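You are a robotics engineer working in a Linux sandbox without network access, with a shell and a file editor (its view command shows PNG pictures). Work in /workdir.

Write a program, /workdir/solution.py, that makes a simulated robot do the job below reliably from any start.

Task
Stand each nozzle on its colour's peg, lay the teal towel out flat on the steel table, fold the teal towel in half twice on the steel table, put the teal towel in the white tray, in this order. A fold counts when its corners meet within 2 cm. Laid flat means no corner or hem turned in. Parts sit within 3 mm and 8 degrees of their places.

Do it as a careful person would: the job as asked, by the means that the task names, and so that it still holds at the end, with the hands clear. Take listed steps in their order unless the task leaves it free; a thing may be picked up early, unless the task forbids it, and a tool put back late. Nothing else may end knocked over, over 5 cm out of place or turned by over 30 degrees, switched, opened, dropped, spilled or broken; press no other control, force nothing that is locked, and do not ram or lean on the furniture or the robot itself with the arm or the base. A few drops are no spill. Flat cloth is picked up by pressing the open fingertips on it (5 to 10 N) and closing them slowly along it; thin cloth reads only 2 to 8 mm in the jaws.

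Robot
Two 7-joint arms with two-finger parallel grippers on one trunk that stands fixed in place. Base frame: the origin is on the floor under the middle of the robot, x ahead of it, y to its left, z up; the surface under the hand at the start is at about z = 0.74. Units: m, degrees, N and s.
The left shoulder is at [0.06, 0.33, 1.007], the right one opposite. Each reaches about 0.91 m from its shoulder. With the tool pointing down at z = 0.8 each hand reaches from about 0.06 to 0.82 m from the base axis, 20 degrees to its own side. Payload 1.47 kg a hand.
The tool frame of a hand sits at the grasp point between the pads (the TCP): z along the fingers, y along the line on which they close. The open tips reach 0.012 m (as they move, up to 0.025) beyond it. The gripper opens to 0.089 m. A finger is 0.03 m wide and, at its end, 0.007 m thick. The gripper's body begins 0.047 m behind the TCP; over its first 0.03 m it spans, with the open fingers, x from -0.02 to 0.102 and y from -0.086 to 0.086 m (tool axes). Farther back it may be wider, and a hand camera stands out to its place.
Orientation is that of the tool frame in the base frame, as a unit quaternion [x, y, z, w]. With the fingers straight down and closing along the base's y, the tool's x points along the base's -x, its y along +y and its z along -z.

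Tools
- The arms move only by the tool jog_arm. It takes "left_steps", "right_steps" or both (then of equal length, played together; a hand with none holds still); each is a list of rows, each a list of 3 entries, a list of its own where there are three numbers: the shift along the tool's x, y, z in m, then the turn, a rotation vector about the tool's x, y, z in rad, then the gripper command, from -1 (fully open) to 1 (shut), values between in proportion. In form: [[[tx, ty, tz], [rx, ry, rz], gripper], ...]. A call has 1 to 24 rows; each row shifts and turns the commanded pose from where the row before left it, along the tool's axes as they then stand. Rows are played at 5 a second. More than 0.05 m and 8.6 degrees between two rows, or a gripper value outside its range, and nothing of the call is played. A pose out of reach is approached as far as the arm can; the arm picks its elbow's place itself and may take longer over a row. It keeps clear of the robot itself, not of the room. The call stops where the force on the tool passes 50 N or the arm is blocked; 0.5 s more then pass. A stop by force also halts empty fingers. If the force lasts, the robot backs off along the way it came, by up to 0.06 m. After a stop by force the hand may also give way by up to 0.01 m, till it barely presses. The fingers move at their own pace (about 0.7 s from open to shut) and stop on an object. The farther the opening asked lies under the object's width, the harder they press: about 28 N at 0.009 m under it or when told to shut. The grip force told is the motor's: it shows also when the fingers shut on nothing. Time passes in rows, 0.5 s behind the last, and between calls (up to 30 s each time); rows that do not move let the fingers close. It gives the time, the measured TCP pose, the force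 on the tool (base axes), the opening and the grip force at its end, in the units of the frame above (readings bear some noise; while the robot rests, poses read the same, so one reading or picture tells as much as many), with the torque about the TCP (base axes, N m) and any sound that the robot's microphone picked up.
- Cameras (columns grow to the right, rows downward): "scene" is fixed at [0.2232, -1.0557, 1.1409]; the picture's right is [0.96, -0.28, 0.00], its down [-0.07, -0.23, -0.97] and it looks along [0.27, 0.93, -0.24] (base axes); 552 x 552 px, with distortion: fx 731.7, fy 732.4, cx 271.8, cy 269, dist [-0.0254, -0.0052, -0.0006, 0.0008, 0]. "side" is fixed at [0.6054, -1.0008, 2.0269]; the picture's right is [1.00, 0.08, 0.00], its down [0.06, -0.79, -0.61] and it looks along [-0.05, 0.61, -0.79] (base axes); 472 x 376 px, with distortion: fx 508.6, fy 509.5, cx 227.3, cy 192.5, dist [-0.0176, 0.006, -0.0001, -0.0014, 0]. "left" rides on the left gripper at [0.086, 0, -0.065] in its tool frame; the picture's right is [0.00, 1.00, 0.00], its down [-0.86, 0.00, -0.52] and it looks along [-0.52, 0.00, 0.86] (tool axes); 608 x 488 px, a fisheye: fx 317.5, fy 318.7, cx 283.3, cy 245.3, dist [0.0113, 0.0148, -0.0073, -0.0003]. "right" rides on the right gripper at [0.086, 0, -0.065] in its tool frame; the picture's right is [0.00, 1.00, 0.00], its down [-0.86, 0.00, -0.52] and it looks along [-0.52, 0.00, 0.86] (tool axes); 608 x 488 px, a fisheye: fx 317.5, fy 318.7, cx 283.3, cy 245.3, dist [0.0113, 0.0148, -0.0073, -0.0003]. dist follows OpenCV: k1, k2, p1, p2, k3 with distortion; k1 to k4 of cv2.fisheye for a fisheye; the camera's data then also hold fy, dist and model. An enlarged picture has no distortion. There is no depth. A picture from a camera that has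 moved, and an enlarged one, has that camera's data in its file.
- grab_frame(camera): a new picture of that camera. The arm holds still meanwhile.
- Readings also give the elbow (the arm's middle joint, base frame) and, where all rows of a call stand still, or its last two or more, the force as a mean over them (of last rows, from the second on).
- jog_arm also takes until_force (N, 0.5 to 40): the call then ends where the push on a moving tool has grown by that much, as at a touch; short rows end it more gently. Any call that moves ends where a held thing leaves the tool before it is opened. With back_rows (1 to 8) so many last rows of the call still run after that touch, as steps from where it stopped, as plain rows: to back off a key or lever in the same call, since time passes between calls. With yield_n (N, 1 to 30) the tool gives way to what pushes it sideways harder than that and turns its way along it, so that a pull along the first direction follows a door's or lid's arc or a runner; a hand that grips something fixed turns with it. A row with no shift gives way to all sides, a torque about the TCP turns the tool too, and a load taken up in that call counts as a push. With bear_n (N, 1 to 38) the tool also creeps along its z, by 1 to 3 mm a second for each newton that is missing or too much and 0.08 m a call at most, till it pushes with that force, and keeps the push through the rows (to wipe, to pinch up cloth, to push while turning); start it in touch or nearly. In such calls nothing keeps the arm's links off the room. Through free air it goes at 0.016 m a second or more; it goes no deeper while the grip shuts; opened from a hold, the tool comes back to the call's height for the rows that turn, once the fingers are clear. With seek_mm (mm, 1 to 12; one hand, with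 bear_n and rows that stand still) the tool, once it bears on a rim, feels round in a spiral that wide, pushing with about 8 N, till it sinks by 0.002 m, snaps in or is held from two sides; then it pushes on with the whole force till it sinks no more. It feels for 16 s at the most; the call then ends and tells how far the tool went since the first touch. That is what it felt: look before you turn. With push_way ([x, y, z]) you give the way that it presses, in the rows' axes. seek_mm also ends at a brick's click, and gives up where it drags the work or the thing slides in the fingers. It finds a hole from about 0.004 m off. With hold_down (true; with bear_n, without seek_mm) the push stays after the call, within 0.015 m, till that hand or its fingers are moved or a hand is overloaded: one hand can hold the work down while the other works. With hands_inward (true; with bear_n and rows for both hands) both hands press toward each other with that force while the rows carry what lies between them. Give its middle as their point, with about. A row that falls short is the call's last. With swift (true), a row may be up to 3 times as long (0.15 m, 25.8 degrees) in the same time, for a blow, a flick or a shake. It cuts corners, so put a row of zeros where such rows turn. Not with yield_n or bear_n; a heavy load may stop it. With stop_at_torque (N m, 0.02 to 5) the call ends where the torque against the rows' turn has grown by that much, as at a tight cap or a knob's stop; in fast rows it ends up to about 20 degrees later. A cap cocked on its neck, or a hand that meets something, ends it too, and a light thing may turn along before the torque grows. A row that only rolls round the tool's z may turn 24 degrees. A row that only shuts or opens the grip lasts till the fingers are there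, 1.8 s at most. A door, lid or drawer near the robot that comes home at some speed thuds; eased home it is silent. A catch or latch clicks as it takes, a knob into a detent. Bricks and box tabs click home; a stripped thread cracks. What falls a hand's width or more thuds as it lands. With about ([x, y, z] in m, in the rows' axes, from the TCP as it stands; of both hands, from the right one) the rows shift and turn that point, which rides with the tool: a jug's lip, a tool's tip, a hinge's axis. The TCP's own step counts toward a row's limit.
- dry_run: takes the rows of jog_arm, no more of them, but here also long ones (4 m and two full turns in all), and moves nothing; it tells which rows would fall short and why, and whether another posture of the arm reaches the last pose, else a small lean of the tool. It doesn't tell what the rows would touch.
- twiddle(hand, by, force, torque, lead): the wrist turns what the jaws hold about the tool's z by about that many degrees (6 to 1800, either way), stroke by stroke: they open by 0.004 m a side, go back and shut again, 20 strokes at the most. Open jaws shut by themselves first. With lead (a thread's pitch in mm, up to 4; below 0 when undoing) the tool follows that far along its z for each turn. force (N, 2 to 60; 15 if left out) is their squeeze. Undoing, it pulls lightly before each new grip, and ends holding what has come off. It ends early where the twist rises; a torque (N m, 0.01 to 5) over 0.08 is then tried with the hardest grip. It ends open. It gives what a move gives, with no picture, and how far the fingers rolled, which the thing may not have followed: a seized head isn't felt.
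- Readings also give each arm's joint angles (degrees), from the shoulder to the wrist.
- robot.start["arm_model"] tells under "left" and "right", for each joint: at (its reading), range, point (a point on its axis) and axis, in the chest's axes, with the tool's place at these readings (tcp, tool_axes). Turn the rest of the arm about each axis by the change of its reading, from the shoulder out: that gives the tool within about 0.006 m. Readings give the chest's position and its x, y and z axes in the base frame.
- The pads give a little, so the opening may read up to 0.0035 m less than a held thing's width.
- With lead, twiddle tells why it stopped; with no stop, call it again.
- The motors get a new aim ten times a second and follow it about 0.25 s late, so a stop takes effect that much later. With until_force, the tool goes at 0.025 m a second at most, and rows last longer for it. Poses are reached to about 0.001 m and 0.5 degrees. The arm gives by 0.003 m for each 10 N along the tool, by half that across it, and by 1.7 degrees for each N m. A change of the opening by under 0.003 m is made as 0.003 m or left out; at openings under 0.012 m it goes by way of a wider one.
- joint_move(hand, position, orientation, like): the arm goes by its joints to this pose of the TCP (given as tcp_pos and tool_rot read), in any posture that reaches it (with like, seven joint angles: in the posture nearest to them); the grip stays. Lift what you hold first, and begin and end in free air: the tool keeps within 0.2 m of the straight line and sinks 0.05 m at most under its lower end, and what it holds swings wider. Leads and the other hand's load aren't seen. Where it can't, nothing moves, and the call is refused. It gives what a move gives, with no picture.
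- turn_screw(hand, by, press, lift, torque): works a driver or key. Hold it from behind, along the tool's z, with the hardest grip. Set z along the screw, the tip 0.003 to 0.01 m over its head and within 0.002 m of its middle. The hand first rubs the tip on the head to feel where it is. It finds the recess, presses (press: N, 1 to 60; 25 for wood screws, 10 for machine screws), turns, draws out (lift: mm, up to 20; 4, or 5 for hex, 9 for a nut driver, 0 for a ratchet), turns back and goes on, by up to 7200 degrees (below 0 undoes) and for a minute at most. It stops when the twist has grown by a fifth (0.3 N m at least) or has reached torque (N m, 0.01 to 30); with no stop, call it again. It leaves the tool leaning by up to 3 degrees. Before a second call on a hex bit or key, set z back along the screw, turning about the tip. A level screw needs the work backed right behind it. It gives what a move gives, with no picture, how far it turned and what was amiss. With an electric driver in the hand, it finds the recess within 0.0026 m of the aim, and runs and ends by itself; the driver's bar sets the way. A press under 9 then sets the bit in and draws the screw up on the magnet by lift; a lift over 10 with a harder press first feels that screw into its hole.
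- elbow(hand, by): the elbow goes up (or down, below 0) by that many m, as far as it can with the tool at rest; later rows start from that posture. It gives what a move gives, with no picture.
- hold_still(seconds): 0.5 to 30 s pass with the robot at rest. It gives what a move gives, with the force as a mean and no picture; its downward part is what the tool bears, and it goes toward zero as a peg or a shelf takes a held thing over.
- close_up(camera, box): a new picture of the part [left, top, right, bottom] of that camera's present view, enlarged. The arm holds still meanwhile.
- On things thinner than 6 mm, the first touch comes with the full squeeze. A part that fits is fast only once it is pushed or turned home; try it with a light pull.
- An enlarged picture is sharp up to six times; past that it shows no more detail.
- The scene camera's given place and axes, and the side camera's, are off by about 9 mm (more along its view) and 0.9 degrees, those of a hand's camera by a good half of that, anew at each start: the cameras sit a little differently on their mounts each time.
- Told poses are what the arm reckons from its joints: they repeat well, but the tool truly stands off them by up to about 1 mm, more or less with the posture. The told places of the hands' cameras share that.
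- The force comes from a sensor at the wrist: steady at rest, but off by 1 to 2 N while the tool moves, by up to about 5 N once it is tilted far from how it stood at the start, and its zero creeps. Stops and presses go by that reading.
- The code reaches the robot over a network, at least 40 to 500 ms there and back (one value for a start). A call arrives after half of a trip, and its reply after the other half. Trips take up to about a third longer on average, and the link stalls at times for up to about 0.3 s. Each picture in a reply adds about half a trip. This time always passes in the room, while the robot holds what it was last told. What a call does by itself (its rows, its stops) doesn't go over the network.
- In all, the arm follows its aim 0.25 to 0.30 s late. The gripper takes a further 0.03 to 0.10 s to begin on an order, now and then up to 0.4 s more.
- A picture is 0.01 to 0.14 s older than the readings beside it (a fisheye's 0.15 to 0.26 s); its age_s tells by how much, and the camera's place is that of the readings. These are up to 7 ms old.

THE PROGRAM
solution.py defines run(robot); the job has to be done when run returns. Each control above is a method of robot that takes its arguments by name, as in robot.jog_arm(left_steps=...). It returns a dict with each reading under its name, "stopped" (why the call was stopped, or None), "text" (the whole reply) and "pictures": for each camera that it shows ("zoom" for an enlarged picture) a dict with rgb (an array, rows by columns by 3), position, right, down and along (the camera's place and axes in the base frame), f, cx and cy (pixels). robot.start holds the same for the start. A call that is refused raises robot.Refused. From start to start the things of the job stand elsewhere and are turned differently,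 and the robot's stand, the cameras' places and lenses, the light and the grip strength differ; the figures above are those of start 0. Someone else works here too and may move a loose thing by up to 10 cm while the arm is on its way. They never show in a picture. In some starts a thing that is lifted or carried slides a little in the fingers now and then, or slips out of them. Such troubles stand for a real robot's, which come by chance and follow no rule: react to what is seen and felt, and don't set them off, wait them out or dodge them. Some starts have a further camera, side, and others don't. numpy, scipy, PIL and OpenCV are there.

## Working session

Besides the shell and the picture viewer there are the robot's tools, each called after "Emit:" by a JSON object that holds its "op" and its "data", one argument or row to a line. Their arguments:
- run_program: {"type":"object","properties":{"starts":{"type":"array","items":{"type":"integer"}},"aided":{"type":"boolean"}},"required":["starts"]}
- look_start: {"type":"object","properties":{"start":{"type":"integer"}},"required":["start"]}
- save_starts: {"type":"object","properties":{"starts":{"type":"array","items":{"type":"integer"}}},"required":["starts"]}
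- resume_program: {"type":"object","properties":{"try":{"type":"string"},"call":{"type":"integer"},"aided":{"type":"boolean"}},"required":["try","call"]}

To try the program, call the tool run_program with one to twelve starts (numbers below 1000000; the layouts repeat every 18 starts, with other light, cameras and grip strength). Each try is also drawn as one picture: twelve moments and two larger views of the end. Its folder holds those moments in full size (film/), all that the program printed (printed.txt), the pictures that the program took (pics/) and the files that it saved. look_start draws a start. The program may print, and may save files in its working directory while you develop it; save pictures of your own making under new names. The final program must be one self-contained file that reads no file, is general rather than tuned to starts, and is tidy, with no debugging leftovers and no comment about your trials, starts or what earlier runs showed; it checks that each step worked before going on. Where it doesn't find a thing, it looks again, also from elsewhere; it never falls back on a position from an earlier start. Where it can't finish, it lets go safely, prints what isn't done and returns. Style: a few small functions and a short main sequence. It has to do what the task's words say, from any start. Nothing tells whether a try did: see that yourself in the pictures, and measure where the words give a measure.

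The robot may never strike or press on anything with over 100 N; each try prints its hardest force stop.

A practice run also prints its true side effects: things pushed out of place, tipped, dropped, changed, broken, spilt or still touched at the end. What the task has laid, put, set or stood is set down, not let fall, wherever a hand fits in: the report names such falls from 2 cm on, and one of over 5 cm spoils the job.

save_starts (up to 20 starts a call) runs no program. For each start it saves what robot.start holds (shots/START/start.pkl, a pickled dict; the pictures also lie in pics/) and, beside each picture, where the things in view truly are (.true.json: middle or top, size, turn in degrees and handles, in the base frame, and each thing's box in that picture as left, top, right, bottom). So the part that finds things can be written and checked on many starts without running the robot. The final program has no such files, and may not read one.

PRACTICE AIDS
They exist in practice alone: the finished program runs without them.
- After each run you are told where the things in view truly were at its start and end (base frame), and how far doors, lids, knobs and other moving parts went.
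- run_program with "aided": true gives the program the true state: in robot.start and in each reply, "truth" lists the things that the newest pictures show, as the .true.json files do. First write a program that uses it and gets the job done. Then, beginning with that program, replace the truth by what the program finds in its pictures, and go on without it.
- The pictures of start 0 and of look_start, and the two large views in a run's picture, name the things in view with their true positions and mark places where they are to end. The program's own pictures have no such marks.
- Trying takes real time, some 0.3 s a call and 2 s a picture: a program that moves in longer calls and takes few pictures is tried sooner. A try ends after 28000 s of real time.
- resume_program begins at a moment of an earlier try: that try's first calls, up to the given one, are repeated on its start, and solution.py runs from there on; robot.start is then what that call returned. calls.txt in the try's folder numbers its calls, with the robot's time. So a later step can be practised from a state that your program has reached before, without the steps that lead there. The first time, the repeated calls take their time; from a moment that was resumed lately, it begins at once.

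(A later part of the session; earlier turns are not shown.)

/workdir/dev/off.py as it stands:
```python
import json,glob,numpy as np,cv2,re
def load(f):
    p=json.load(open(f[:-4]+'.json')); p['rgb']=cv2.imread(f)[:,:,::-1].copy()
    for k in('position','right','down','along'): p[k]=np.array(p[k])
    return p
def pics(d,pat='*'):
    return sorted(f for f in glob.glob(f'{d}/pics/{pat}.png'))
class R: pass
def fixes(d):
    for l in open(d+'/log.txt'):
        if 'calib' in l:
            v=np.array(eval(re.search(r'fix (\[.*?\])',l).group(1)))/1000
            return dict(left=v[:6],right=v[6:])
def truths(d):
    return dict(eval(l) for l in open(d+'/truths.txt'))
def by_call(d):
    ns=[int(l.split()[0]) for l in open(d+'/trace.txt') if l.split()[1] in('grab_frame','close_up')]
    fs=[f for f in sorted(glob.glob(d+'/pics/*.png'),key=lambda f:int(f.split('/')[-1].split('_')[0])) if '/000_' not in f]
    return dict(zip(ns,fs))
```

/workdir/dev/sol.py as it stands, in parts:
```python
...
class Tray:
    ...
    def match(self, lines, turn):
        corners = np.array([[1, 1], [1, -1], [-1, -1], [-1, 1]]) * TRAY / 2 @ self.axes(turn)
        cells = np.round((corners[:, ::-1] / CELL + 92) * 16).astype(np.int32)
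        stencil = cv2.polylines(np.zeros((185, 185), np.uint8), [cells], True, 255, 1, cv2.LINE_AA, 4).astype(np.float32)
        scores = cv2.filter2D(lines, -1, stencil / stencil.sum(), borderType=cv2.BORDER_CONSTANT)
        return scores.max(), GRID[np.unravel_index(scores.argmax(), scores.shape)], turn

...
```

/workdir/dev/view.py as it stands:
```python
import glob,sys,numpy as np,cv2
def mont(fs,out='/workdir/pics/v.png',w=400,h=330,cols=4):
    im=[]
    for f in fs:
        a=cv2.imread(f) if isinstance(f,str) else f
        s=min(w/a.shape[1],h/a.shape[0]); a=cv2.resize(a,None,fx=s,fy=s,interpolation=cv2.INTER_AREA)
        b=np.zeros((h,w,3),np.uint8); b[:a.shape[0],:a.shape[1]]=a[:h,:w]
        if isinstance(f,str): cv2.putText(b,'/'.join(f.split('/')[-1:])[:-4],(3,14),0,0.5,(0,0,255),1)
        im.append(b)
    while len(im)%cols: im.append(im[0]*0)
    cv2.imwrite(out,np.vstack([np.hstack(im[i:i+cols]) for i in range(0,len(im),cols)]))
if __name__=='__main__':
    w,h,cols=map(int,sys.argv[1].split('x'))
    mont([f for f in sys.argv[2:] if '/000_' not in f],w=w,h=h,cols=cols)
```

```bash
cd /workdir/dev; cat p3_survey.py p4_nozzles.py; cat x0.py rs.py
```

```text
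# ---------------------------------------------------------------- survey

def disc_centre(view, outline):
    points = view.on_plane(outline, DISC_Z)
    fit = least_squares(lambda p: distance(points, p[:2]) - p[2], [*points.mean(0), DISC_RADIUS],
                        loss="cauchy", f_scale=0.0004, x_scale=0.001)
    on_circle = np.mean(np.abs(fit.fun) < 0.0012)
    return fit.x[:2] if on_circle > 0.6 and abs(fit.x[2] - DISC_RADIUS) < 0.002 else None


def find_pegs(view):
    """The four discs, one of each colour, in an evenly spaced row; None if they are not all seen."""
    discs = [[centre for _, outline in view.blobs(colour, DISC_Z, 5e-4)
              if (centre := disc_centre(view, outline)) is not None] for colour in COLOURS]
    for row in itertools.product(*discs):
        row = np.array(row)
        steps = np.diff(row[np.argsort(row[:, np.ptp(row, axis=0).argmax()])], axis=0)
        if distance(steps, steps.mean(0)).max() < 0.005 and 0.04 < np.linalg.norm(steps.mean(0)) < 0.08:
            return row
    return None


def calibrate(rig, shots, pegs):
    """Fit the hand cameras' mounting errors and the pegs' places to the discs seen in (hand, view) shots."""
    sightings = []
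    for hand, view in shots:
        for index, colour in enumerate(COLOURS):
            for place, outline in view.blobs(colour, DISC_Z, 5e-4):
                if distance(place, pegs[index]) < 0.03 and (centre := disc_centre(view, outline)) is not None:
                    sightings.append((HANDS.index(hand), view.picture, index, view.project([*centre, DISC_Z])))

    def misfit(p):
        fixes, places = p[:12].reshape(2, 6), p[12:].reshape(4, 2)
        errors = [View(picture, fixes[hand]).on_plane(pixel, DISC_Z) - places[index]
                  for hand, picture, index, pixel in sightings]
        return np.r_[np.ravel(errors) / 0.0004, (fixes / np.repeat([0.004, 0.008], 3)).ravel(),
                     (places - pegs).ravel() / 0.03]

    fit = least_squares(misfit, np.r_[np.zeros(12), pegs.ravel()], loss="soft_l1", f_scale=2, x_scale=0.001)
    rig.fix = dict(zip(HANDS, fit.x[:12].reshape(2, 6)))
    note("calib", len(sightings), [s[0] for s in sightings].count(1), "rms mm", np.sqrt(np.mean(fit.fun[:-20] ** 2)) * 0.4, "fix", fit.x[:12] * 1000, "pegs", fit.x[12:])  #D
    return fit.x[12:].reshape(4, 2)


def table_edge(view, start, outward):
    """How far from `start` the table ends in the direction `outward`: the sharpest long step into the dark."""
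    reach = np.arange(0.06, 0.3, 0.002)
    along = np.linspace(-0.08, 0.08, 41)[:, None, None] * np.array([outward[1], -outward[0]])
    band = view.sample(view.balanced, start + reach[:, None] * outward + along, TABLE)
    level = np.log(band + 0.05)
    drop = np.median((level[:, :-4] - level[:, 4:]).max(-1) * (band[:, 4:].sum(-1) > 0), 0)
    first = np.argmax(drop > min(0.18, 0.7 * drop.max()))
    return reach[2:-2][first + drop[first:first + 5].argmax()]


class Bench:
    """The fixed things: the pegs, the table's front edge and the wall along its left edge."""

    def __init__(self, pegs, view):
        self.pegs = dict(zip(COLOURS, pegs))
        self.rack = pegs.mean(0)
        self.front = self.rack[0] - table_edge(view, self.rack, np.array([-1, 0]))
        self.wall = self.rack[1] + table_edge(view, self.rack + [0, 0.06], np.array([0, 1])) + 0.06 + WALL_GAP
        self.middle = pegs[:, 1].min() - 0.06 - LENGTH / 2      # of the place where the towel is to be spread
        self.tray_moved = np.zeros(2)                           # by the robot: along y, and its turn


def turn_cameras_outward(rig):
    """The wrists start near a joint limit, where the elbows would swing wide: turn them before going anywhere."""
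    ways = {}
    for hand in HANDS:
        yaw, goal = rig.aim[hand][3], 180 * SIDE[hand]
        ways[hand] = [rig.pose(hand, yaw=yaw + 0.22 * (goal - yaw)),
                      rig.pose(hand, HOME[hand][:3], yaw=yaw + 0.5 * (goal - yaw)), HOME[hand]]
    rig.move({hand: way[:1] for hand, way in ways.items()}, swift=True)
    rig.move({hand: way[1:] for hand, way in ways.items()}, swift=True)


def survey(rig):
    """Find the pegs, and calibrate both hand cameras on them from several sides."""
    shots = [(hand, View(rig.robot.start["pictures"][hand], rig.fix[hand])) for hand in HANDS]
    turn_cameras_outward(rig)
    pegs = find_pegs(shots[0][1])
    for place in ((0.42, 0.26, 1.0), (0.55, 0.28, 0.98), (0.45, 0.12, 1.0), (0.34, 0.28, 0.98)):
        if pegs is None:
            rig.go("left", place, lean=(20, 0))
            pegs = find_pegs(rig.look("left"))
    if pegs is None:
        raise Unfinished("the pegs were not found")
    x, y = pegs.mean(0)
    for hand, at, yaw, lean in (("left", (x, y - 0.06, 0.96), 90, (0, 0)),
                                ("left", (x + 0.01, y, 0.86), 180, (5, 0)),
                                ("left", (x - 0.06, y, 0.98), 180, (12, 0))):
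        rig.go(hand, at, yaw=yaw, lean=lean, swift=True)
        shots.append((hand, rig.look(hand)))
    overview = shots[-1][1].picture
    for at, yaw, lean in (((x - 0.06, y - 0.30, 0.98), -180, (20, 20)), ((x - 0.03, y - 0.26, 0.90), -260, (5, 15))):
        rig.go("right", at, yaw=yaw, lean=lean, swift=True)
        shots.append(("right", rig.look("right")))
    rig.move({"right": [HOME["right"]]}, swift=True)
    pegs = calibrate(rig, shots, pegs)
    bench = Bench(pegs, View(overview, rig.fix["left"]))
    rig.wall = bench.wall
    return bench


# ---------------------------------------------------------------- nozzles

UP = np.array([0.0, 0.0, 1.0])
GRIP_Z = TABLE + 0.042          # TCP height at which the fingertips hold a standing nozzle's body
LYING_Z = TABLE + TIPS + 0.003  # and that for one that has fallen over
NOZZLE_GAP = 0.046
ELBOW_IN = (15, 12, -12, 130, 5, 40, 5)     # joint angles of the left arm, well away from the wall
Sighting = namedtuple("Sighting", "place misfit outline")       # the misfit is that of a standing nozzle


def body_misfit(view, outline, middle, axis):
    """How far (pixels) a patch's hull lies from that of a nozzle's body, leaving out the end behind its neck."""
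    across = unit(np.cross(axis, [0.3, 0.8, 0.1]))
    ring = BODY_RADIUS * heading(np.arange(0, 360, 10)) @ [across, np.cross(axis, across)]
    ends = middle + np.outer([-0.5, 0.5], axis) * BODY_LENGTH
    rims = view.project(np.vstack([ends[0] + ring, ends[1] + ring]))
    foot, neck = view.project(ends)
    ways = heading(bearing(neck - foot) + np.linspace(70, 290, 23)).T
    return (outline @ ways).max(0) + 0.3 - (rims @ ways).max(0)


def fit_standing(view, outline, base=TABLE):
    z = base + BODY_MIDDLE
    fit = least_squares(lambda p: body_misfit(view, outline, np.r_[p, z], UP), view.on_plane(outline.mean(0), z),
                        loss="soft_l1", f_scale=0.7, diff_step=1e-4)
    scale = distance(view.origin, np.r_[fit.x, z]) / view.focal[0]
    return fit.x, np.sqrt(np.mean(fit.fun ** 2)) * scale


def rod(place, radius, low, high):
    return [(*(place + radius * way), z) for way in heading(np.arange(0, 360, 15)) for z in (low, high)]


def find_nozzle(view, bench, colour):
    """The nozzle of this colour where it is loose on the table; None if it is not seen there."""
    peg = bench.pegs[colour]
    without = rod(peg, DISC_RADIUS + 0.003, DISC_Z - 0.003, DISC_Z), rod(peg, 0.007, DISC_Z, DISC_Z + PEG_HEIGHT + 0.002)
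    seen = [Sighting(*fit_standing(view, outline), outline)
            for place, outline in view.blobs(colour, TABLE + BODY_MIDDLE, 1.2e-4, without)
            if bench.front - 0.02 < place[0] < bench.front + 0.55 and bench.middle - 0.3 < place[1] < bench.wall + 0.01]
    note("   find", colour, [s[:2] for s in seen], (truth(colour) or {}).get("centre"))  #D
    return min((one for one in seen if one.misfit < 0.004), key=lambda one: one.misfit, default=None)


def peg_is_bare(view, bench, colour):
    disc = bench.pegs[colour] + np.arange(0.002, 0.015, 0.002)[:, None, None] * heading(np.arange(0, 360, 10))
    note("   bare", colour, view.sample(view.mask(colour), disc, DISC_Z).mean())  #D
    return view.sample(view.mask(colour), disc, DISC_Z).mean() > 0.87


def plan_grasp(bench, place, others, z=GRIP_Z, gap=NOZZLE_GAP, yaws=range(60, 271, 15), tilts=range(-32, 33, 8)):
    """The hand's (room, yaw, lean) that reaches a nozzle and keeps off its neighbours, the rack and the wall."""
    plans = []
    obstacles = [(other, 0.014) for other in others] + [(peg, 0.011 if z >= GRIP_Z else 0.02) for peg in bench.pegs.values()]
    for yaw, tilt in itertools.product(yaws, tilts):
        lean = tilt * heading(yaw)
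        outline = attitude(yaw, lean).apply(HAND_OUTLINE) + (*place, z)
        room, body = bench.wall - outline[:, 1].max(), outline[4:]
        for other, radius in obstacles:
            offset = np.abs(heading(np.array([yaw, yaw + 90])) @ (other - place)) - [0.015, gap / 2 + 0.014]
            room = min(room, np.linalg.norm(np.maximum(offset, 0)) + min(offset.max(), 0) - radius,
                       np.maximum(distance(body[:, :2], other) - 0.03, body[:, 2] - TABLE - 0.055).min())
        room -= 0.05 * (not reaches("left", (*place, z + 0.03), lean))
        plans.append((min(room, 0.015) - 1e-5 * abs(yaw - 180) - 2e-4 * abs(tilt), yaw, lean))
    return max(plans, key=lambda plan: plan[0])


def has_nozzle(rig):
    return rig.aim["left"][6] < 0.015 and 0.02 < rig.width("left") < 0.031


def shut_on_nozzle(rig):
    rig.move({"left": [rig.pose("left", gap=gap) for gap in (0.032, 0.012)]})
    note("  grip", rig.aim["left"], rig.width("left"), rig.force("left"))  #D
    return has_nozzle(rig)


def lift_nozzle(rig, place, z):
    """From the pose above it: go down around a nozzle, grip it and lift it over its neighbours."""
    rig.go("left", (*place, z + 0.035))
    rig.go("left", z=z, until_force=6)
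    return (rig.place("left")[2] < z + 0.006 and shut_on_nozzle(rig)
            and rig.go("left", z=z + 0.058, step=0.03) and has_nozzle(rig))


def release_nozzle(rig):
    rig.go("left", gap=max(0.034, min(rig.aim["left"][6], NOZZLE_GAP)))
    rig.go("left", z=max(rig.aim["left"][2], GRIP_Z + 0.07))


def clear_spot(bench, others):
    """A place beside the rack where the hand has room to lean both ways."""
    x = min(bench.rack[0] + np.array([-0.09, 0.09]), key=lambda x: abs(x - 0.52))
    spots = [np.array([x, bench.wall - off]) for off in (0.22, 0.25, 0.28, 0.31)]
    return max(spots, key=lambda spot: min([0.075, *(distance(spot, other) for other in others)]))


def bring_out(rig, bench, place, others):
    """Take a fallen nozzle out of a tight place, by whatever grip there is room for."""
    room, yaw, lean = plan_grasp(bench, place, others, LYING_Z, 0.062)
    z = LYING_Z + 0.0002 * np.linalg.norm(lean)
    note("  bring out", place, room, yaw, lean)  #D
    rig.go("left", (*(place - 0.01 * np.sin(np.radians(lean))), GRIP_Z + 0.06), yaw=yaw, lean=lean, gap=0.062, swift=True)
    rig.go("left", z=z + 0.035)
    rig.go("left", z=z, until_force=6)
    shut_on_nozzle(rig)
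    peek("scene")  #D
    if rig.width("left") > 0.015 and rig.go("left", z=z + 0.058, step=0.03) and rig.go("left", clear_spot(bench, others)):
        rig.go("left", z=z + 0.02)
        rig.go("left", z=z, until_force=3)
    rig.go("left", gap=0.062)
    rig.go("left", z=GRIP_Z + 0.07)


def stand_up(rig, bench, place, axis, others):
    """Take a fallen nozzle to a clear spot, grip it anew with the hand leaning, and swing it upright."""
    aside = 0.007                                        # a grip so far off its middle tells the foot by its width
    room, yaw, lean = max((plan_grasp(bench, place - aside * heading(yaw), others, LYING_Z, 0.04, [yaw], [0])
                           for yaw in axis % 180 + np.array([0, 180]) if 20 < yaw < 310), key=lambda plan: plan[0])
    note("  stand up", place, axis, room)  #D
    if room < -0.002:
        return bring_out(rig, bench, place, others)
    rig.go("left", (*(place - aside * heading(yaw)), GRIP_Z + 0.06), yaw=yaw, lean=lean, gap=0.04, swift=True)
    if not lift_nozzle(rig, place - aside * heading(yaw), LYING_Z):
        return
    tilts = (56, -32) if rig.width("left") > 0.025 else (-32, 56)
    x, y = clear_spot(bench, others)

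    def leaning(tilt, height, gap):
        cos, sin = heading(tilt)
        return rig.pose("left", (x, y + 0.002 - TIPS * sin, TABLE + height + TIPS * cos), yaw=270, lean=(0, tilt), gap=gap)

    if not (rig.go("left", (x, y + aside), yaw=270) and has_nozzle(rig)):
        return
    rig.tuck_elbow([leaning(tilt, 0.03, 0) for way in ((0, tilts[0]), tilts) for tilt in np.linspace(*way, 8)])
    rig.go("left", z=LYING_Z + 0.01)
    rig.go("left", z=LYING_Z - 0.002, until_force=3)
    rig.go("left", gap=0.036)
    rig.move({"left": [leaning(tilt, 0.002 + 0.015 * abs(heading(tilt)[1]), 0.036) for tilt in np.linspace(0, tilts[0], 8)[1:]]})
    peek("scene")  #D
    if shut_on_nozzle(rig):
        rig.move({"left": [leaning(tilt, 0.034, 0.012) for tilt in np.linspace(*tilts, 7)]})
        rig.move({"left": [leaning(tilts[1], 0.014, 0.012)]}, until_force=3)
        peek("scene")  #D
    rig.go("left", gap=0.04)
    rig.go("left", z=GRIP_Z + 0.13)
    rig.repose("left", rig.pose("left", (x, y - 0.03, 0.95), yaw=180, lean=(0, 0)), ELBOW_IN)


def pick_nozzle(rig, bench, colour, place, others):
    """Look again from just above, as it may have been moved or knocked over, and lift it; gives where it stood, or None."""
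    for _ in range(4):
        _, yaw, lean = plan_grasp(bench, place, others)
        rig.go("left", (*place, GRIP_Z + 0.06), yaw=yaw, lean=lean, gap=NOZZLE_GAP, swift=True)
        seen = find_nozzle(rig.look("left"), bench, colour)
        if seen is None:
            return None
        moved, place = distance(seen.place, place), seen.place
        if moved < 0.008:
            break
    else:
        return None
    if seen.misfit > 0.0009:
        rig.go("left", (*(place - [0, 0.086]), GRIP_Z + 0.07), yaw=270, lean=(0, 0), swift=True)      # the camera over it
        view = rig.look("left")
        if (seen := find_nozzle(view, bench, colour)) is None:
            return None
        centre, size, turn = cv2.minAreaRect((view.on_plane(seen.outline, TABLE + 0.017) * 1000).astype(np.float32))
        centre, place = np.array(centre) / 1000, seen.place
        note("  above", centre, size, turn, truth(colour))  #D
        if view.sample(view.mask(colour), centre + 0.002 * heading(np.arange(0, 360, 45))[None], TABLE + 0.017).all():
            return stand_up(rig, bench, centre, turn + 90 * (size[0] < size[1]), others)
        _, yaw, lean = plan_grasp(bench, place, others)
        rig.go("left", (*place, GRIP_Z + 0.06), yaw=yaw, lean=lean, swift=True)
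    return place if lift_nozzle(rig, place, GRIP_Z) else None


def seat_nozzle(rig, place, peg):
    """Slide the nozzle, lifted from `place`, down its peg; one that will not go on is put back."""
    seated, start = GRIP_Z + DISC_Z - TABLE, rig.aim["left"][:2]
    if not (rig.go("left", start + peg - place) and has_nozzle(rig)):
        return False
    rig.go("left", z=seated + PEG_HEIGHT + 0.008)
    rig.go("left", z=seated - 0.005, until_force=5)
    if has_nozzle(rig) and rig.place("left")[2] > seated + 0.004:
        note("  caught", rig.place("left")[2] - seated)  #D
        rig.play({"left": [rig.pose("left")]}, bear_n=8, seek_mm=7)
    note("  seat", rig.place("left"), rig.place("left")[2] - seated, rig.force("left"), rig.width("left"))  #D
    if has_nozzle(rig) and rig.place("left")[2] > seated + 0.02:
        rig.move({"left": [rig.pose("left", z=GRIP_Z + 0.065), rig.pose("left", start, GRIP_Z + 0.065)]})
        rig.go("left", z=GRIP_Z - 0.005, until_force=3)
        return False
    return has_nozzle(rig)


def look_at_rack(rig, bench, shift=(0, 0)):
    rig.go("left", (*(bench.rack + shift - [0.06, 0]), 0.98), yaw=180, lean=(12, 0), gap=OPEN, swift=True)
    return rig.look("left")


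def find_loose(rig, bench, view, colours):
    """Sightings of these nozzles; for those that do not show in the view, the table is searched from elsewhere."""
    loose = {}
    for shift in (None, (0.12, -0.03), (0.08, -0.22), (-0.04, -0.12), (0.03, 0.05)):
        view = look_at_rack(rig, bench, shift) if shift else view
        loose.update({colour: seen for colour in colours - set(loose) if (seen := find_nozzle(view, bench, colour))})
        if len(loose) == len(colours):
            break
    return loose


def place_nozzles(rig, bench):
    """Seat the nozzles, standing ones with the most room first; gives the colours of those that are not seated."""
    seated, tries = set(), dict.fromkeys(COLOURS, 0)
    while True:
        view = look_at_rack(rig, bench)
        bare = {colour for colour in COLOURS if peg_is_bare(view, bench, colour)}
        seated -= bare
        loose = len(seated) < len(COLOURS) and find_loose(rig, bench, view, set(COLOURS) - seated)
        if not loose or min(tries[colour] for colour in loose) >= 12:
            return sorted(bare.union(loose or ()))
        others = {colour: [seen.place for name, seen in loose.items() if name != colour] for colour in loose}
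        colour = min(loose, key=lambda name: (tries[name] // 3 + 2 * (loose[name].misfit > 0.0011),
                                              -plan_grasp(bench, loose[name].place, others[name])[0]))
        tries[colour] += 1
        place = pick_nozzle(rig, bench, colour, loose[colour].place, others[colour])
        if place is not None and seat_nozzle(rig, place, bench.pegs[colour]):
            seated.add(colour)
        release_nozzle(rig)


def tips_reach(gap):
    return TIPS - 0.059 + np.sqrt(0.059 ** 2 - (gap / 2 - 0.0075) ** 2)

def touch(rig, hands, press=0.004):
    rig.move({hand: [rig.pose(hand, z=TOUCH_Z + 0.02)] for hand in hands})
    rig.move({hand: [rig.pose(hand, z=TOUCH_Z + 0.001 - press)] for hand in hands}, step=0.006)

def plough(rig, strokes, press=0.004, zooms=False):
    """{hand: (start, way, travel)}"""
    def pose(hand, share, dz):
        start, way, travel = strokes[hand]
        gap = share * travel
        return grip_pose(rig, hand, Grip(start + gap / 2 * way, bearing(way), 0, gap), TABLE + tips_reach(gap) + dz)
    rig.move({hand: [pose(hand, 0, 0.07)] for hand in strokes}, swift=True)
    touch(rig, strokes, press)
    note("  pl press", [rig.force(h) for h in strokes])
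    if zooms: zoom(strokes, 130)
    for part in (np.linspace(0, 0.5, 6)[1:], np.linspace(0.5, 1, 6)[1:]):
        rig.move({hand: [pose(hand, share, 0.001 - press) for share in part] for hand in strokes})
        note("  pl", [(rig.force(h), rig.width(h)) for h in strokes])
        if zooms: zoom(strokes, 130)
    rig.move({hand: [rig.pose(hand, z=TOUCH_Z + 0.08)] for hand in strokes})

def corners():
    return np.array(tt()[0])

def peg_lay(rig, bench, far, inside, stations, gap=0.04, side=0.017, scoop=True, tilt=0):
    towel, tray = find_towel(rig, bench); report("flat", towel, bench)
    inward = -far * towel.across
    grips = {}
    for h in HANDS:
        end = towel.edge(towel.boxed(SIDE[h], far) + 0.02 * inward, -SIDE[h] * towel.along)
        edge = towel.edge(end - 0.02 * inward - SIDE[h] * side * towel.along, inward)
        grips[h] = Grip(edge + (inside - gap / 2) * inward, bearing(inward), 90 * SIDE[h], gap, gap / 2 * inward, scoop)
    if not pinch(rig, towel, grips):
        return
    span = stretch(rig, bench, bench.middle, {h: 270 * SIDE[h] for h in HANDS})
    if not span: return set_down(rig, bench)
    peek("scene")
    st = [(bench.front + x, h) for x, h in stations]
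    way = np.sign(st[-1][0] - st[0][0])
    carry(rig, span - 0.012, bench.middle, st[:2]); peek("scene")
    carry(rig, span - 0.012, bench.middle, st[2:], step=0.03)
    zoom(HANDS, 110)
    rig.move({h: [rig.pose(h, gap=0.016)] for h in HANDS})
    rig.move({h: [rig.pose(h, rig.aim[h][:2] + [way * 0.012, 0], TOUCH_Z + 0.003), rig.pose(h, rig.aim[h][:2] + [way * 0.028, 0], TOUCH_Z + 0.002), rig.pose(h, rig.aim[h][:2] + [way * 0.028, 0], TOUCH_Z - 0.002)] for h in HANDS}, step=0.01)
    zoom(HANDS, 110)
    let_go(rig, HANDS, 0.016)
EDGE = ((-0.04, 0.33), (-0.04, 0.12), (0.05, 0.07), (0.25, 0.03), (0.29, 0.008))
BACK = ((0.36, 0.33), (0.33, 0.28), (0.25, 0.22), (0.08, 0.04), (0.04, 0.008))

def pleat_lay(rig, bench, far, stations, slack=0.006, peeks=(2,)):
    towel, tray = find_towel(rig, bench); report("flat", towel, bench)
    grips = hem_grips(bench, tray, towel, towel.long_hems()[far < 0])
    if not (grips and pinch(rig, towel, grips)):
        return
    span = stretch(rig, bench, bench.middle, {h: 180 * SIDE[h] for h in HANDS})
    if not span: return set_down(rig, bench)
    peek("scene")
    st = [(bench.front + x, h) for x, h in stations]
    for a, b in zip((0, *peeks), (*peeks, 99)):
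        carry(rig, span - slack, bench.middle, st[a:b], step=0.03); peek("scene")
    strokes = {}
    for hand, grip in grips.items():
        start, travel = rig.aim[hand][:2] + TIPS * np.sin(np.radians(rig.aim[hand][4:6])), 0.004 + np.linalg.norm(grip.drift)
        strokes[hand] = [grip_pose(rig, hand, Grip(start + [0, SIDE[hand] * share * travel], 90, 0, share * grip.gap), TOUCH_Z - 0.002) for share in np.linspace(0, 1, 6)]
    rig.move(strokes)
    let_go(rig, HANDS, 0.04)

def flip(rig, bench, towel, d=0.029, gap=0.04, side=0.014):
    inward = towel.across
    grips = {}
    for h in HANDS:
        end = towel.edge(towel.boxed(SIDE[h], -1) + d * inward, -SIDE[h] * towel.along)
        edge = towel.edge(end - d * inward - SIDE[h] * side * towel.along, inward)
        grips[h] = Grip(edge + d * inward, bearing(inward), 90 * SIDE[h], gap)
    if not pinch(rig, towel, grips):
        return
    span = stretch(rig, bench, bench.middle, {h: 270 * SIDE[h] for h in HANDS})
    if not span: return set_down(rig, bench)
    peek("scene")
    carry(rig, span - 0.01, bench.middle, [(bench.front + x, h) for x, h in EDGE[:2]])
    carry(rig, span - 0.01, bench.middle, [(bench.front + x, h) for x, h in ((0.05, 0.07), (0.24, 0.03), (0.27, 0.012))], step=0.03)
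    peek("scene"); zoom(HANDS, 110)
    rig.move({h: [rig.pose(h, gap=0.025)] for h in HANDS})
    zoom(HANDS, 110)
    rig.move({h: [rig.pose(h, rig.aim[h][:2] + [0.02, 0], TOUCH_Z + 0.006), rig.pose(h, rig.aim[h][:2] + [0.045, 0], TOUCH_Z + 0.006)] for h in HANDS}, step=0.01)
    zoom(HANDS, 110)
    let_go(rig, HANDS, 0.025)

def plough_true(rig, bench, towel, far, zooms=True):
    c = corners()[:, :2]; strokes = {}
    for h in HANDS:
        end = towel.boxed(SIDE[h], far); tip = c[distance(c, end).argmin()]
        depth = (end - tip) @ towel.across * far
        way = unit(far * towel.across * (2 * depth + 0.005) + SIDE[h] * towel.along * max(0, (end - tip) @ towel.along * SIDE[h]))
        strokes[h] = (tip - 0.016 * way - SIDE[h] * towel.along * 0.012 * abs(way @ towel.across) ** 4, way, min(0.085, 2 * depth + 0.03))
    note("strokes", strokes)
    plough(rig, strokes, zooms=zooms)
"""rs.py RUN: writes r0.py, the state that a resumed program lacks."""
import sys,re,pickle,json,numpy as np
from off import *
d='/workdir/runs/'+sys.argv[1]
st=pickle.load(open('/workdir/shots/0/start.pkl','rb'))
model=json.loads(json.dumps(st['arm_model'],default=lambda a:np.asarray(a).tolist()))
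fx=fixes(d); log=open(d+'/log.txt').read()
pegs=np.array(eval(re.search(r'pegs (\[.*?\])',log).group(1))).reshape(4,2)
cams={h:{k:v for k,v in json.load(open(pics(d,'*'+h)[0][:-4]+'.json')).items() if k in('cx','cy')} for h in('left','right')}
open('r0.py','w').write(f'''
def resumed(robot):
    robot.start.setdefault("arm_model", {model!r})
    robot.start.setdefault("chest position", [0.0, 0.0, 1.0071])
    robot.start["pictures"] = {cams!r}
    rig = Rig(robot)
    rig.fix = dict(left=np.array({fx['left'].tolist()}), right=np.array({fx['right'].tolist()}))
    bench = Bench.__new__(Bench)
    pegs = np.array({pegs.tolist()})
    bench.pegs, bench.rack = dict(zip(COLOURS, pegs)), pegs.mean(0)
    bench.front, bench.middle = bench.rack[0] - 0.142, pegs[:, 1].min() - 0.06 - LENGTH / 2
    bench.tray_moved = np.array({sys.argv[2] if len(sys.argv)>2 else '[0., 0]'})
    rig.wall = bench.wall = bench.rack[1] + 0.245
    return rig, bench
''')
```

```bash
cd /workdir; ls runs | tail -30; cat dev/sm.py dev/t22.py dev/sh3.py; grep -E "FOLD|END|corners|press|closed|lifted" runs/026_start67/log.txt | tail -20; tail -1 runs/026_start67/truths.txt | cut -c1-3000
```

```text
019_start53
020_start48
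021_start48
022_start48
023_start48
024_start48
025_start54
025_start55
025_start56
025_start57
025_start58
025_start59
025_start60
025_start61
025_start62
025_start63
025_start64
025_start71
026_start54
026_start57
026_start58
026_start60
026_start61
026_start62
026_start63
026_start64
026_start65
026_start66
026_start67
026_start71
import sys,re,glob
for d in sorted(glob.glob(f'/workdir/runs/{sys.argv[1]}')):
    out='== '+d.split('/')[-1]
    for l in open(d+'/log.txt'):
        n,l=re.match(r'\[(\d+) \d+s\] *(.*)',l).groups(); w=l.split()
        if w[0] in('SPREAD','FOLD1','FOLD2','END','REFOLD1','PACKET'):
            o=re.search(r'open ([\d.]+)',l); out+=f"\n{n}:{w[0][:6].replace('SPREAD','')} {o and o.group(1)}"
            if len(sys.argv)>2 and (not o or float(o.group(1))>0.8 or w[0]!='SPREAD'): out+=' '+re.sub(r'open [\d.]+ |size |fill [\d.]+ | flaws.*|sides ','',l[len(w[0]):].replace(', ',','))
        elif w[0]=='first': out+=f" first{w[1][0].upper()}{w[-1]}"
        elif w[0]=='hem': out+=f" {'SMOOTH' if w[1]=='1' else 'FLIP'} {w[2].replace('0.0','.0')}"
        elif w[0]=='next': out+=f" >{w[1][0].upper()}{w[-1].replace('0.0','.0')}"
        elif w[0]=='changed' and float(w[2])>0.25: out+=f" chg{w[2][:4]}"
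        elif w[0]=='lifted': out+=' w'+'/'.join(f"{float(x)*1000:.1f}" for x in w[1].strip('[]').split(','))
        elif w[0]=='thin': out+=' THIN'+w[1]
        elif w[0] in ('stand','bring','wall'): out+=' '+w[0]+n
        elif w[0]=='taut': out+=f" T{w[1][:5]}"
        elif w[0]=='LOST': out+=f" LOST{w[3][:4]}"
        elif w[0] in('MISS','caught'): out+=f" {w[0]}{n}"
        elif w[0] in('hung','shaken'): out+=' '+w[0][0]+w[1].split(',')[-1][1:-1]
        elif w[0]=='plough' and w[2]!='{}': out+=' PL'+w[1]+''.join(h[0].upper() for h in ('left','right') if h in l)
        elif w[0]=='VARIANT': out+=l[7:]
    print(out)
from sol import *
import off,re,glob,sys
from view import mont
ims=[]
for pat in sys.argv[2:]:
  for d in sorted(glob.glob('/workdir/runs/'+pat)):
    bc=off.by_call(d); tr=off.truths(d)
    try: fx=off.fixes(d) or dict(left=np.zeros(6),right=np.zeros(6))
    except Exception: fx=dict(left=np.zeros(6),right=np.zeros(6))
    for l in open(d+'/log.txt'):
        if not re.search(sys.argv[1],l): continue
        n=int(re.match(r'\[(\d+)',l).group(1))
        t=[t for t in tr[n] if 'towel' in t['name']][0]
        if t['lies_open']>0.35: continue
        v=View(off.load(bc[n]),fx['right']); c=np.array(t['centre'])
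        g=np.stack(np.meshgrid(c[0]+np.arange(0.105,-0.105,-0.0007),c[1]+np.arange(0.14,-0.14,-0.0007),indexing='ij'),-1)
        im=np.log(v.sample(v.balanced[...,1],g,CLOTH_Z+0.004)+0.01); med=np.median(im[100:200,150:250])
        im=cv2.cvtColor(np.clip((im-med)*250+128,0,255).astype(np.uint8),cv2.COLOR_GRAY2BGR)
        for i,k in enumerate(t['own_corners']):
            p=(int((c[1]+0.14-k[1])/0.0007),int((c[0]+0.105-k[0])/0.0007)); cv2.circle(im,p,2,(0,0,255),-1); cv2.putText(im,str(i),p,0,0.5,(0,0,255),1)
        cv2.putText(im,f"{d[-11:]} {n} {l.split()[2]}",(3,290),0,0.6,(255,0,0),2); ims.append(im)
mont(ims,w=320,h=240,cols=5)
import sys,glob,cv2,os
from view import mont
ims=[]
pat=sys.argv[2]
for r in sys.argv[3:]:
    r,*rng=r.split(':')
    for d in sorted(glob.glob(f'/workdir/runs/{r}')):
      for f in sorted(glob.glob(f'{d}/d*{pat}*.png')):
        n=int(os.path.basename(f)[1:].split('_')[0])
        if rng and not int(rng[0])<=n<=int(rng[1]): continue
        im=cv2.imread(f); cv2.putText(im,d.split('start')[-1]+' '+os.path.basename(f)[1:-4],(3,20),0,0.8,(0,0,220),2); ims.append(im)
w=int(sys.argv[1])
mont(ims,w=w,h=int(w*0.78),cols=1600//w)
[121 191s]   closed [[0.0045,[0.7,1.0,6.4]],[0.0024,[-0.7,-1.3,7.0]]]
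[122 193s]   lifted [0.0027,0.0024]
[155 250s]   press [[[0.77,0.125,0.762,172.405,11.023,-1.47,0.04],6.1],[[0.733,-0.189,0.762,-187.595,0.0,0.0,0.04],5.5]]
[156 252s]   closed [[0.0039,[0.1,1.4,7.3]],[0.0033,[-0.6,-1.4,6.8]]]
[157 253s]   lifted [0.0033,0.0027]
[174 282s]   press [[[0.599,0.138,0.762,270.982,0.0,0.0,0.04],4.2],[[0.602,-0.207,0.762,-269.018,0.0,0.0,0.04],3.7]]
[175 295s]   closed [[0.0024,[-0.3,-0.1,5.6]],[0.0024,[1.0,0.0,5.1]]]
[176 296s]   lifted [0.0024,0.0024]
[183 308s] FOLD1 sides 5 15 | 396 380 | 394 382 z[1, 1, 1, 3] open 0.51  | size [0.395,0.139] fill 0.981 blunt [140,137,1,0] flaws [12,4,24,7]
[183 308s]    corners [[0.657,-0.226,0.741],[0.652,-0.228,0.741],[0.651,0.168,0.741],[0.647,0.154,0.743]]
[188 317s]   press [[[0.605,-0.03,0.762,-180.363,0.0,0.0,0.04],4.8]]
[189 320s]   closed [[0.0045,[0.1,0.6,5.1]]]
[190 321s]   lifted [0.0045]
[197 334s] FOLD2 sides 30 11 | 5 31 | 33 7 z[1, 1, 2, 5] open 0.28  | size [0.198,0.158] fill 0.909 blunt [166,163,105,97] flaws [6,6,33,45,6]
[197 334s]    corners [[0.707,0.033,0.741],[0.684,0.052,0.741],[0.685,0.057,0.742],[0.68,0.048,0.745]]
[219 369s]   press [[[0.615,-0.124,0.762,-184.236,0.443,5.984,0.04],5.6]]
[220 372s]   closed [[0.0069,[-0.5,-1.5,8.6]]]
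[221 373s]   lifted [0.0039]
[229 384s] END sides 23 16 | 2 24 | 22 16 z[6, 5, 7, 10] open 0.27  | size [0.206,0.155] fill 0.941 blunt [157,159,93,99] flaws [7,6,14,9]
[229 384s]    corners [[0.695,-0.234,0.746],[0.674,-0.225,0.745],[0.675,-0.225,0.747],[0.672,-0.24,0.75]]
(229, [{'name': 'red flow nozzle', 'centre': [0.59, 0.385, 0.772], 'size': [0.028, 0.028, 0.044], 'yaw': -170.0, 'tilt': 0, 'foot_top_z': [0.75, 0.794]}, {'name': 'yellow flow nozzle', 'centre': [0.589, 0.332, 0.772], 'size': [0.028, 0.028, 0.044], 'yaw': 81.0, 'tilt': 0, 'foot_top_z': [0.75, 0.794]}, {'name': 'green flow nozzle', 'centre': [0.591, 0.278, 0.772], 'size': [0.028, 0.028, 0.044], 'yaw': -79.0, 'tilt': 0, 'foot_top_z': [0.75, 0.794]}, {'name': 'blue flow nozzle', 'centre': [0.591, 0.224, 0.772], 'size': [0.028, 0.028, 0.044], 'yaw': 64.0, 'tilt': 0, 'foot_top_z': [0.75, 0.794]}, {'name': 'teal towel', 'centre': [0.614, -0.322, 0.749], 'corners': [[0.695, -0.234, 0.746], [0.545, -0.228, 0.777], [0.541, -0.42, 0.745], [0.674, -0.425, 0.759]], 'top_z': 0.777, 'own_corners': [[0.695, -0.234, 0.746], [0.674, -0.225, 0.745], [0.675, -0.225, 0.747], [0.672, -0.24, 0.75]], 'lies_open': 0.27}, {'name': 'steel table', 'top': [0.735, 0.0, 0.74], 'size': [1.044, 0.574], 'yaw': -90.0}, {'name': 'white tray', 'top': [0.615, -0.319, 0.744], 'size': [0.232, 0.262], 'yaw': -90.0}, {'name': 'white tray', 'centre': [0.615, -0.319, 0.752], 'size': [0.24, 0.27, 0.024], 'yaw': -90.0, 'tilt': 0, 'foot_top_z': [0.74, 0.764]}, {'name': 'bench multimeter range knob', 'centre': [0.629, -0.588, 0.949], 'handles': [[0.629, -0.589, 0.949]], 'moves': 'turns', 'axis': [0.0, -1.0, 0.0], 'pivot': [0.629, -0.599, 0.949], 'now': 0.0, 'shut_open': [0.0, 180.0]}, {'name': 'cordless soldering iron', 'centre': [0.402, -0.63, 0.909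], 'size': [0.185, 0.021, 0.018], 'yaw': -6.0, 'tilt': 0, 'foot_top_z': [0.9, 0.918]}, {'name': 'reel of solder', 'centre': [0.41, -0.7, 0.911], 'size': [0.048, 0.048, 0.022], 'yaw': -90.0, 'tilt': 0, 'foot_top_z': [0.9, 0.922]}])
```

```bash
cd /workdir; cat > dev/f2.py <<'EOF'
import sys,re,glob,numpy as np
for pat in sys.argv[1:]:
  for d in sorted(glob.glob('/workdir/runs/'+pat)):
    try: L=open(d+'/log.txt').read().split('\n')
    except Exception: continue
    var=''; last=''
    for i,l in enumerate(L):
        if 'VARIANT' in l: var=l.split('VARIANT')[1][:60]
        if 'lifted' in l: last=l.split('lifted')[1]
        m=re.match(r'\[(\d+) \d+s\] (FOLD1|FOLD2|END|REFOLD\w*|PACKET\w*)',l)
        if m and i+1<len(L) and 'corners' in L[i+1]:
            c=np.array(eval(L[i+1].split('corners')[1]))*1000
            c=c[np.argsort(c[:,2],kind='stable')] if m.group(2)!='FOLD1' else c[np.lexsort((c[:,2],np.round(c[:,1]/200)))]
            D=np.linalg.norm(c[:,None]-c[None],axis=-1)
            sz=re.search(r'size (\S+)',l).group(1)
            if m.group(2)=='FOLD1':
                o=np.argsort(c[:,1]); c=c[o]
                print(d[-11:],m.group(1),'F1',(c[0]-c[1]).round().astype(int).tolist(),(c[2]-c[3]).round().astype(int).tolist(),sz,last,var)
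            else:
                print('   ',m.group(1),m.group(2),f'max {D.max():.0f}',(c-[*np.median(c[:,:2],0),740]).round().astype(int).tolist(),sz,last)
EOF
python3 dev/f2.py '025*' '026*'
```

```text
025_start55 252 F1 [-1, -4, -7] [-7, -2, -2] [0.396,0.138]  [0.0023,0.0023]  {offset:0.028 slack:0.03 in:0 inset:0.03 lays:0 shake:True 
    267 FOLD2 max 213 [[-16, -122, 1], [16, 0, 1], [30, 0, 1], [-106, 70, 15]] [0.226,0.189]  [0.0023]
025_start56 235 F1 [-5, -3, 0] [-8, -4, -1] [0.394,0.136]  [0.0023,0.0023]  {offset:0.015 slack:0.03 in:0 inset:0.03 lays:0 shake:True 
    249 FOLD2 max 21 [[4, -14, 1], [2, 0, 2], [-6, 4, 3], [-2, 0, 5]] [0.195,0.144]  [0.0044]
    281 END max 11 [[4, -2, 5], [2, 0, 6], [-6, 2, 8], [-2, 0, 10]] [0.202,0.146]  [0.0044]
025_start57 341 F1 [173, -142, 7] [-196, -126, 0] [0.462,0.208]  [0.,0.]  {offset:0.015 slack:0.03 in:0 inset:0.03 lays:0 shake:True 
025_start58 285 F1 [-19, -41, -8] [-169, -50, 4] [0.376,0.214]  [0.,0.]  {offset:0.028 slack:0.03 in:0 inset:0.03 lays:0 shake:True 
025_start59 339 F1 [-235, -1, 0] [-277, -4, 0] [0.396,0.276]  [0.,0.0025]  {offset:0.028 slack:0.03 in:0 inset:0.03 lays:0 shake:True 
025_start59 353 F1 [-7, -4, -4] [-7, -3, -2] [0.395,0.138]  [0.0025,0.0025]  {offset:0.028 slack:0.03 in:0 inset:0.03 lays:0 shake:True 
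    367 FOLD2 max 19 [[0, -12, 1], [0, 2, 2], [-8, 5, 3], [0, -2, 4]] [0.195,0.141]  [0.004]
    399 END max 14 [[5, 2, 5], [-8, 1, 9], [4, -1, 10], [-4, -1, 11]] [0.2,0.15]  [0.0047]
025_start60 295 F1 [221, -22, 3] [144, -22, 0] [0.408,0.239]  [0.,0.0024]  {offset:0.028 slack:0.03 in:0 inset:0.03 lays:0 shake:True 
025_start61 315 F1 [105, -7, -12] [-56, -33, -16] [0.353,0.143]  [0.0025,0.0025]  {offset:0.015 slack:0.03 in:0 inset:0.03 lays:0 shake:False
025_start63 311 F1 [-85, -22, 0] [-71, -25, -12] [0.41,0.175]  [0.0023,0.0021]  {offset:0.028 slack:0.03 in:0 inset:0.03 lays:0 shake:False
025_start64 339 F1 [63, -97, 6] [-47, -107, -44] [0.422,0.139]  [0.0024,0.0024]  {offset:0.015 slack:0.03 in:0 inset:0.03 lays:0 shake:False
025_start71 302 F1 [-75, -20, -5] [-51, -54, -8] [0.404,0.17]  [0.0023,0.0023]  {offset:0.028 slack:0.03 in:0 inset:0.03 lays:0 shake:False
026_start54 183 F1 [-7, -4, -1] [-5, -3, -2] [0.394,0.14]  [0.0024,0.0024]  {offset:0.015 slack:0.03 tilt:1.5 limit:560 seed:8}
    198 FOLD2 max 30 [[15, -19, 1], [-3, -1, 1], [-4, 4, 3], [3, 1, 4]] [0.196,0.151]  [0.0065]
    230 END max 23 [[18, -7, 5], [0, 0, 7], [-4, 2, 8], [0, 0, 10]] [0.204,0.154]  [0.0051]
026_start57 347 F1 [-7, -1, -3] [-6, 0, 0] [0.396,0.138]  [0.0023,0.0023]  {offset:0.015 slack:0.03 tilt:3.5 limit:560 seed:6}
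    359 FOLD2 max 394 [[-7, 198, 1], [1, 190, 1], [-1, -196, 4], [8, -190, 6]] [0.388,0.138]  [0.0023,0.0023]
    371 FOLD2 max 395 [[-6, 197, 1], [2, 188, 2], [-2, -198, 4], [8, -188, 5]] [0.39,0.138]  [0.0023,0.0023]
    383 FOLD2 max 394 [[-7, 198, 1], [4, 186, 2], [-4, -196, 5], [9, -186, 6]] [0.388,0.138]  [0.0023,0.0023]
    397 FOLD2 max 79 [[22, -5, 1], [-52, -32, 1], [-16, 10, 1], [16, 5, 1]] [0.22,0.188]  [0.002]
026_start63 183 F1 [6, -1, 1] [-6, -1, -2] [0.396,0.138]  [0.0023,0.0023]  {offset:0.028 slack:0.03 tilt:1.5 limit:560 seed:9}
    197 FOLD2 max 15 [[6, -8, 1], [0, 0, 1], [-4, 3, 2], [0, 0, 4]] [0.194,0.145]  [0.0076]
    238 END max 22 [[4, -2, 5], [-2, 2, 6], [-8, 6, 7], [2, -14, 11]] [0.208,0.142]  [0.0099]
026_start64 291 F1 [5, -2, 2] [6, -1, 4] [0.394,0.136]  [0.0024,0.0024]  {offset:0.015 slack:0.03 tilt:1.5 limit:560 seed:0}
    305 FOLD2 max 33 [[-3, -11, 1], [-22, -1, 1], [11, 4, 1], [3, 1, 5]] [0.199,0.14]  [0.0024]
    337 END max 28 [[-2, -4, 6], [-18, 0, 7], [10, 4, 7], [2, 0, 11]] [0.21,0.149]  [0.0032]
026_start65 339 F1 [-5, -3, 0] [1, -6, 15] [0.394,0.136]  [0.0023,0.0029]  {offset:0.028 slack:0.03 tilt:1.5 limit:560 seed:5}
    353 FOLD2 max 20 [[1, -10, 2], [-10, 5, 2], [4, 7, 2], [-1, -5, 17]] [0.195,0.137]  [0.0044]
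    385 END max 24 [[-5, 4, 6], [8, -4, 7], [1, 4, 10], [-1, -12, 24]] [0.204,0.142]  [0.0036]
026_start67 183 F1 [-5, -2, 0] [-4, -14, 2] [0.395,0.139]  [0.0024,0.0024]  {offset:0.015 slack:0.03 tilt:1.5 limit:560 seed:4}
    197 FOLD2 max 33 [[22, -17, 1], [0, 2, 1], [0, 7, 2], [-4, -2, 5]] [0.198,0.158]  [0.0045]
    229 END max 24 [[0, 4, 5], [20, -4, 6], [0, 4, 7], [-2, -10, 10]] [0.206,0.155]  [0.0039]
```

```bash
cd /workdir/dev; mkdir -p old4; cp p*.py dbg.py old4/; grep -n "tray\|rim" ../runs/026_start63/log.txt | head; head -5 ../runs/026_start63/calls.txt; sed -n 180,186p ../runs/026_start63/calls.txt | cut -c1-150; cat off.py view.py show.py | head -120
```

```text
45:[69 87s] tray 0.0396 [0.464,-0.366] 0. {name:white tray top:[0.465,-0.365,0.744] size:[0.232,0.262] yaw:-90.}
46:[75 101s]   rim 0.0028 [-0.6,1.1,2.3] [-0.0641,0.0]
47:[79 104s] tray 0.0442 [0.464,-0.432] 0. {name:white tray top:[0.464,-0.433,0.744] size:[0.232,0.262] yaw:-90.}
100:[200 333s] tray 0.0434 [0.464,-0.432] 0. {name:white tray top:[0.464,-0.433,0.744] size:[0.232,0.262] yaw:-90.}
101:[205 341s]   rim 0.0028 [-0.8,-0.3,4.1] [-0.0493,0.0]
102:[209 344s] tray 0.0438 [0.464,-0.418] 0. {name:white tray top:[0.465,-0.418,0.744] size:[0.232,0.262] yaw:-90.}
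103:[214 353s]   rim 0.0028 [0.6,0.4,0.3] [0.0,0.0]
104:[218 357s] tray 0.0394 [0.464,-0.368] 0. {name:white tray top:[0.464,-0.369,0.744] size:[0.232,0.262] yaw:-91.}
105:[220 359s] tray 0.0401 [0.464,-0.368] 0. {name:white tray top:[0.464,-0.369,0.744] size:[0.232,0.262] yaw:-91.}
110:[238 385s] tray 0.037 [0.464,-0.368] 0. {name:white tray top:[0.464,-0.369,0.744] size:[0.232,0.262] yaw:-91.}
1 1.2 s jog_arm
2 3.6 s jog_arm
3 5.3 s jog_arm
4 5.8 s grab_frame
5 7.6 s jog_arm
180 291.7 s jog_arm
181 293.6 s jog_arm
182 294.1 s grab_frame
183 294.6 s grab_frame
184 296.9 s jog_arm
185 299.2 s jog_arm
186 299.7 s grab_frame
import json,glob,numpy as np,cv2,re
def load(f):
    p=json.load(open(f[:-4]+'.json')); p['rgb']=cv2.imread(f)[:,:,::-1].copy()
    for k in('position','right','down','along'): p[k]=np.array(p[k])
    return p
def pics(d,pat='*'):
    return sorted(f for f in glob.glob(f'{d}/pics/{pat}.png'))
class R: pass
def fixes(d):
    for l in open(d+'/log.txt'):
        if 'calib' in l:
            v=np.array(eval(re.search(r'fix (\[.*?\])',l).group(1)))/1000
            return dict(left=v[:6],right=v[6:])
def truths(d):
    return dict(eval(l) for l in open(d+'/truths.txt'))
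def by_call(d):
    ns=[int(l.split()[0]) for l in open(d+'/trace.txt') if l.split()[1] in('grab_frame','close_up')]
    fs=[f for f in sorted(glob.glob(d+'/pics/*.png'),key=lambda f:int(f.split('/')[-1].split('_')[0])) if '/000_' not in f]
    return dict(zip(ns,fs))
import glob,sys,numpy as np,cv2
def mont(fs,out='/workdir/pics/v.png',w=400,h=330,cols=4):
    im=[]
    for f in fs:
        a=cv2.imread(f) if isinstance(f,str) else f
        s=min(w/a.shape[1],h/a.shape[0]); a=cv2.resize(a,None,fx=s,fy=s,interpolation=cv2.INTER_AREA)
        b=np.zeros((h,w,3),np.uint8); b[:a.shape[0],:a.shape[1]]=a[:h,:w]
        if isinstance(f,str): cv2.putText(b,'/'.join(f.split('/')[-1:])[:-4],(3,14),0,0.5,(0,0,255),1)
        im.append(b)
    while len(im)%cols: im.append(im[0]*0)
    cv2.imwrite(out,np.vstack([np.hstack(im[i:i+cols]) for i in range(0,len(im),cols)]))
if __name__=='__main__':
    w,h,cols=map(int,sys.argv[1].split('x'))
    mont([f for f in sys.argv[2:] if '/000_' not in f],w=w,h=h,cols=cols)
import sys,glob,cv2,os
from view import mont
d=sorted(glob.glob('/workdir/runs/*'))[-1] if len(sys.argv)<2 or sys.argv[1]=='-' else '/workdir/runs/'+sys.argv[1]
os.system(f"grep -v -e changed -e SPREAD -e press {d}/log.txt | cut -c1-170")
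ims=[cv2.imread(f) for f in sorted(glob.glob(d+'/d*.png'))[1:]]+[cv2.imread(f)[130:470,100:500] for f in sorted(glob.glob(d+'/pics/*scene.png')) if '/000' not in f]+[cv2.imread(f) for f in sorted(glob.glob(d+'/pics/*zoom.png'))]
w=int(sys.argv[2]) if len(sys.argv)>2 else 300
mont(ims,w=w,h=int(w*0.85),cols=1600//w)
```

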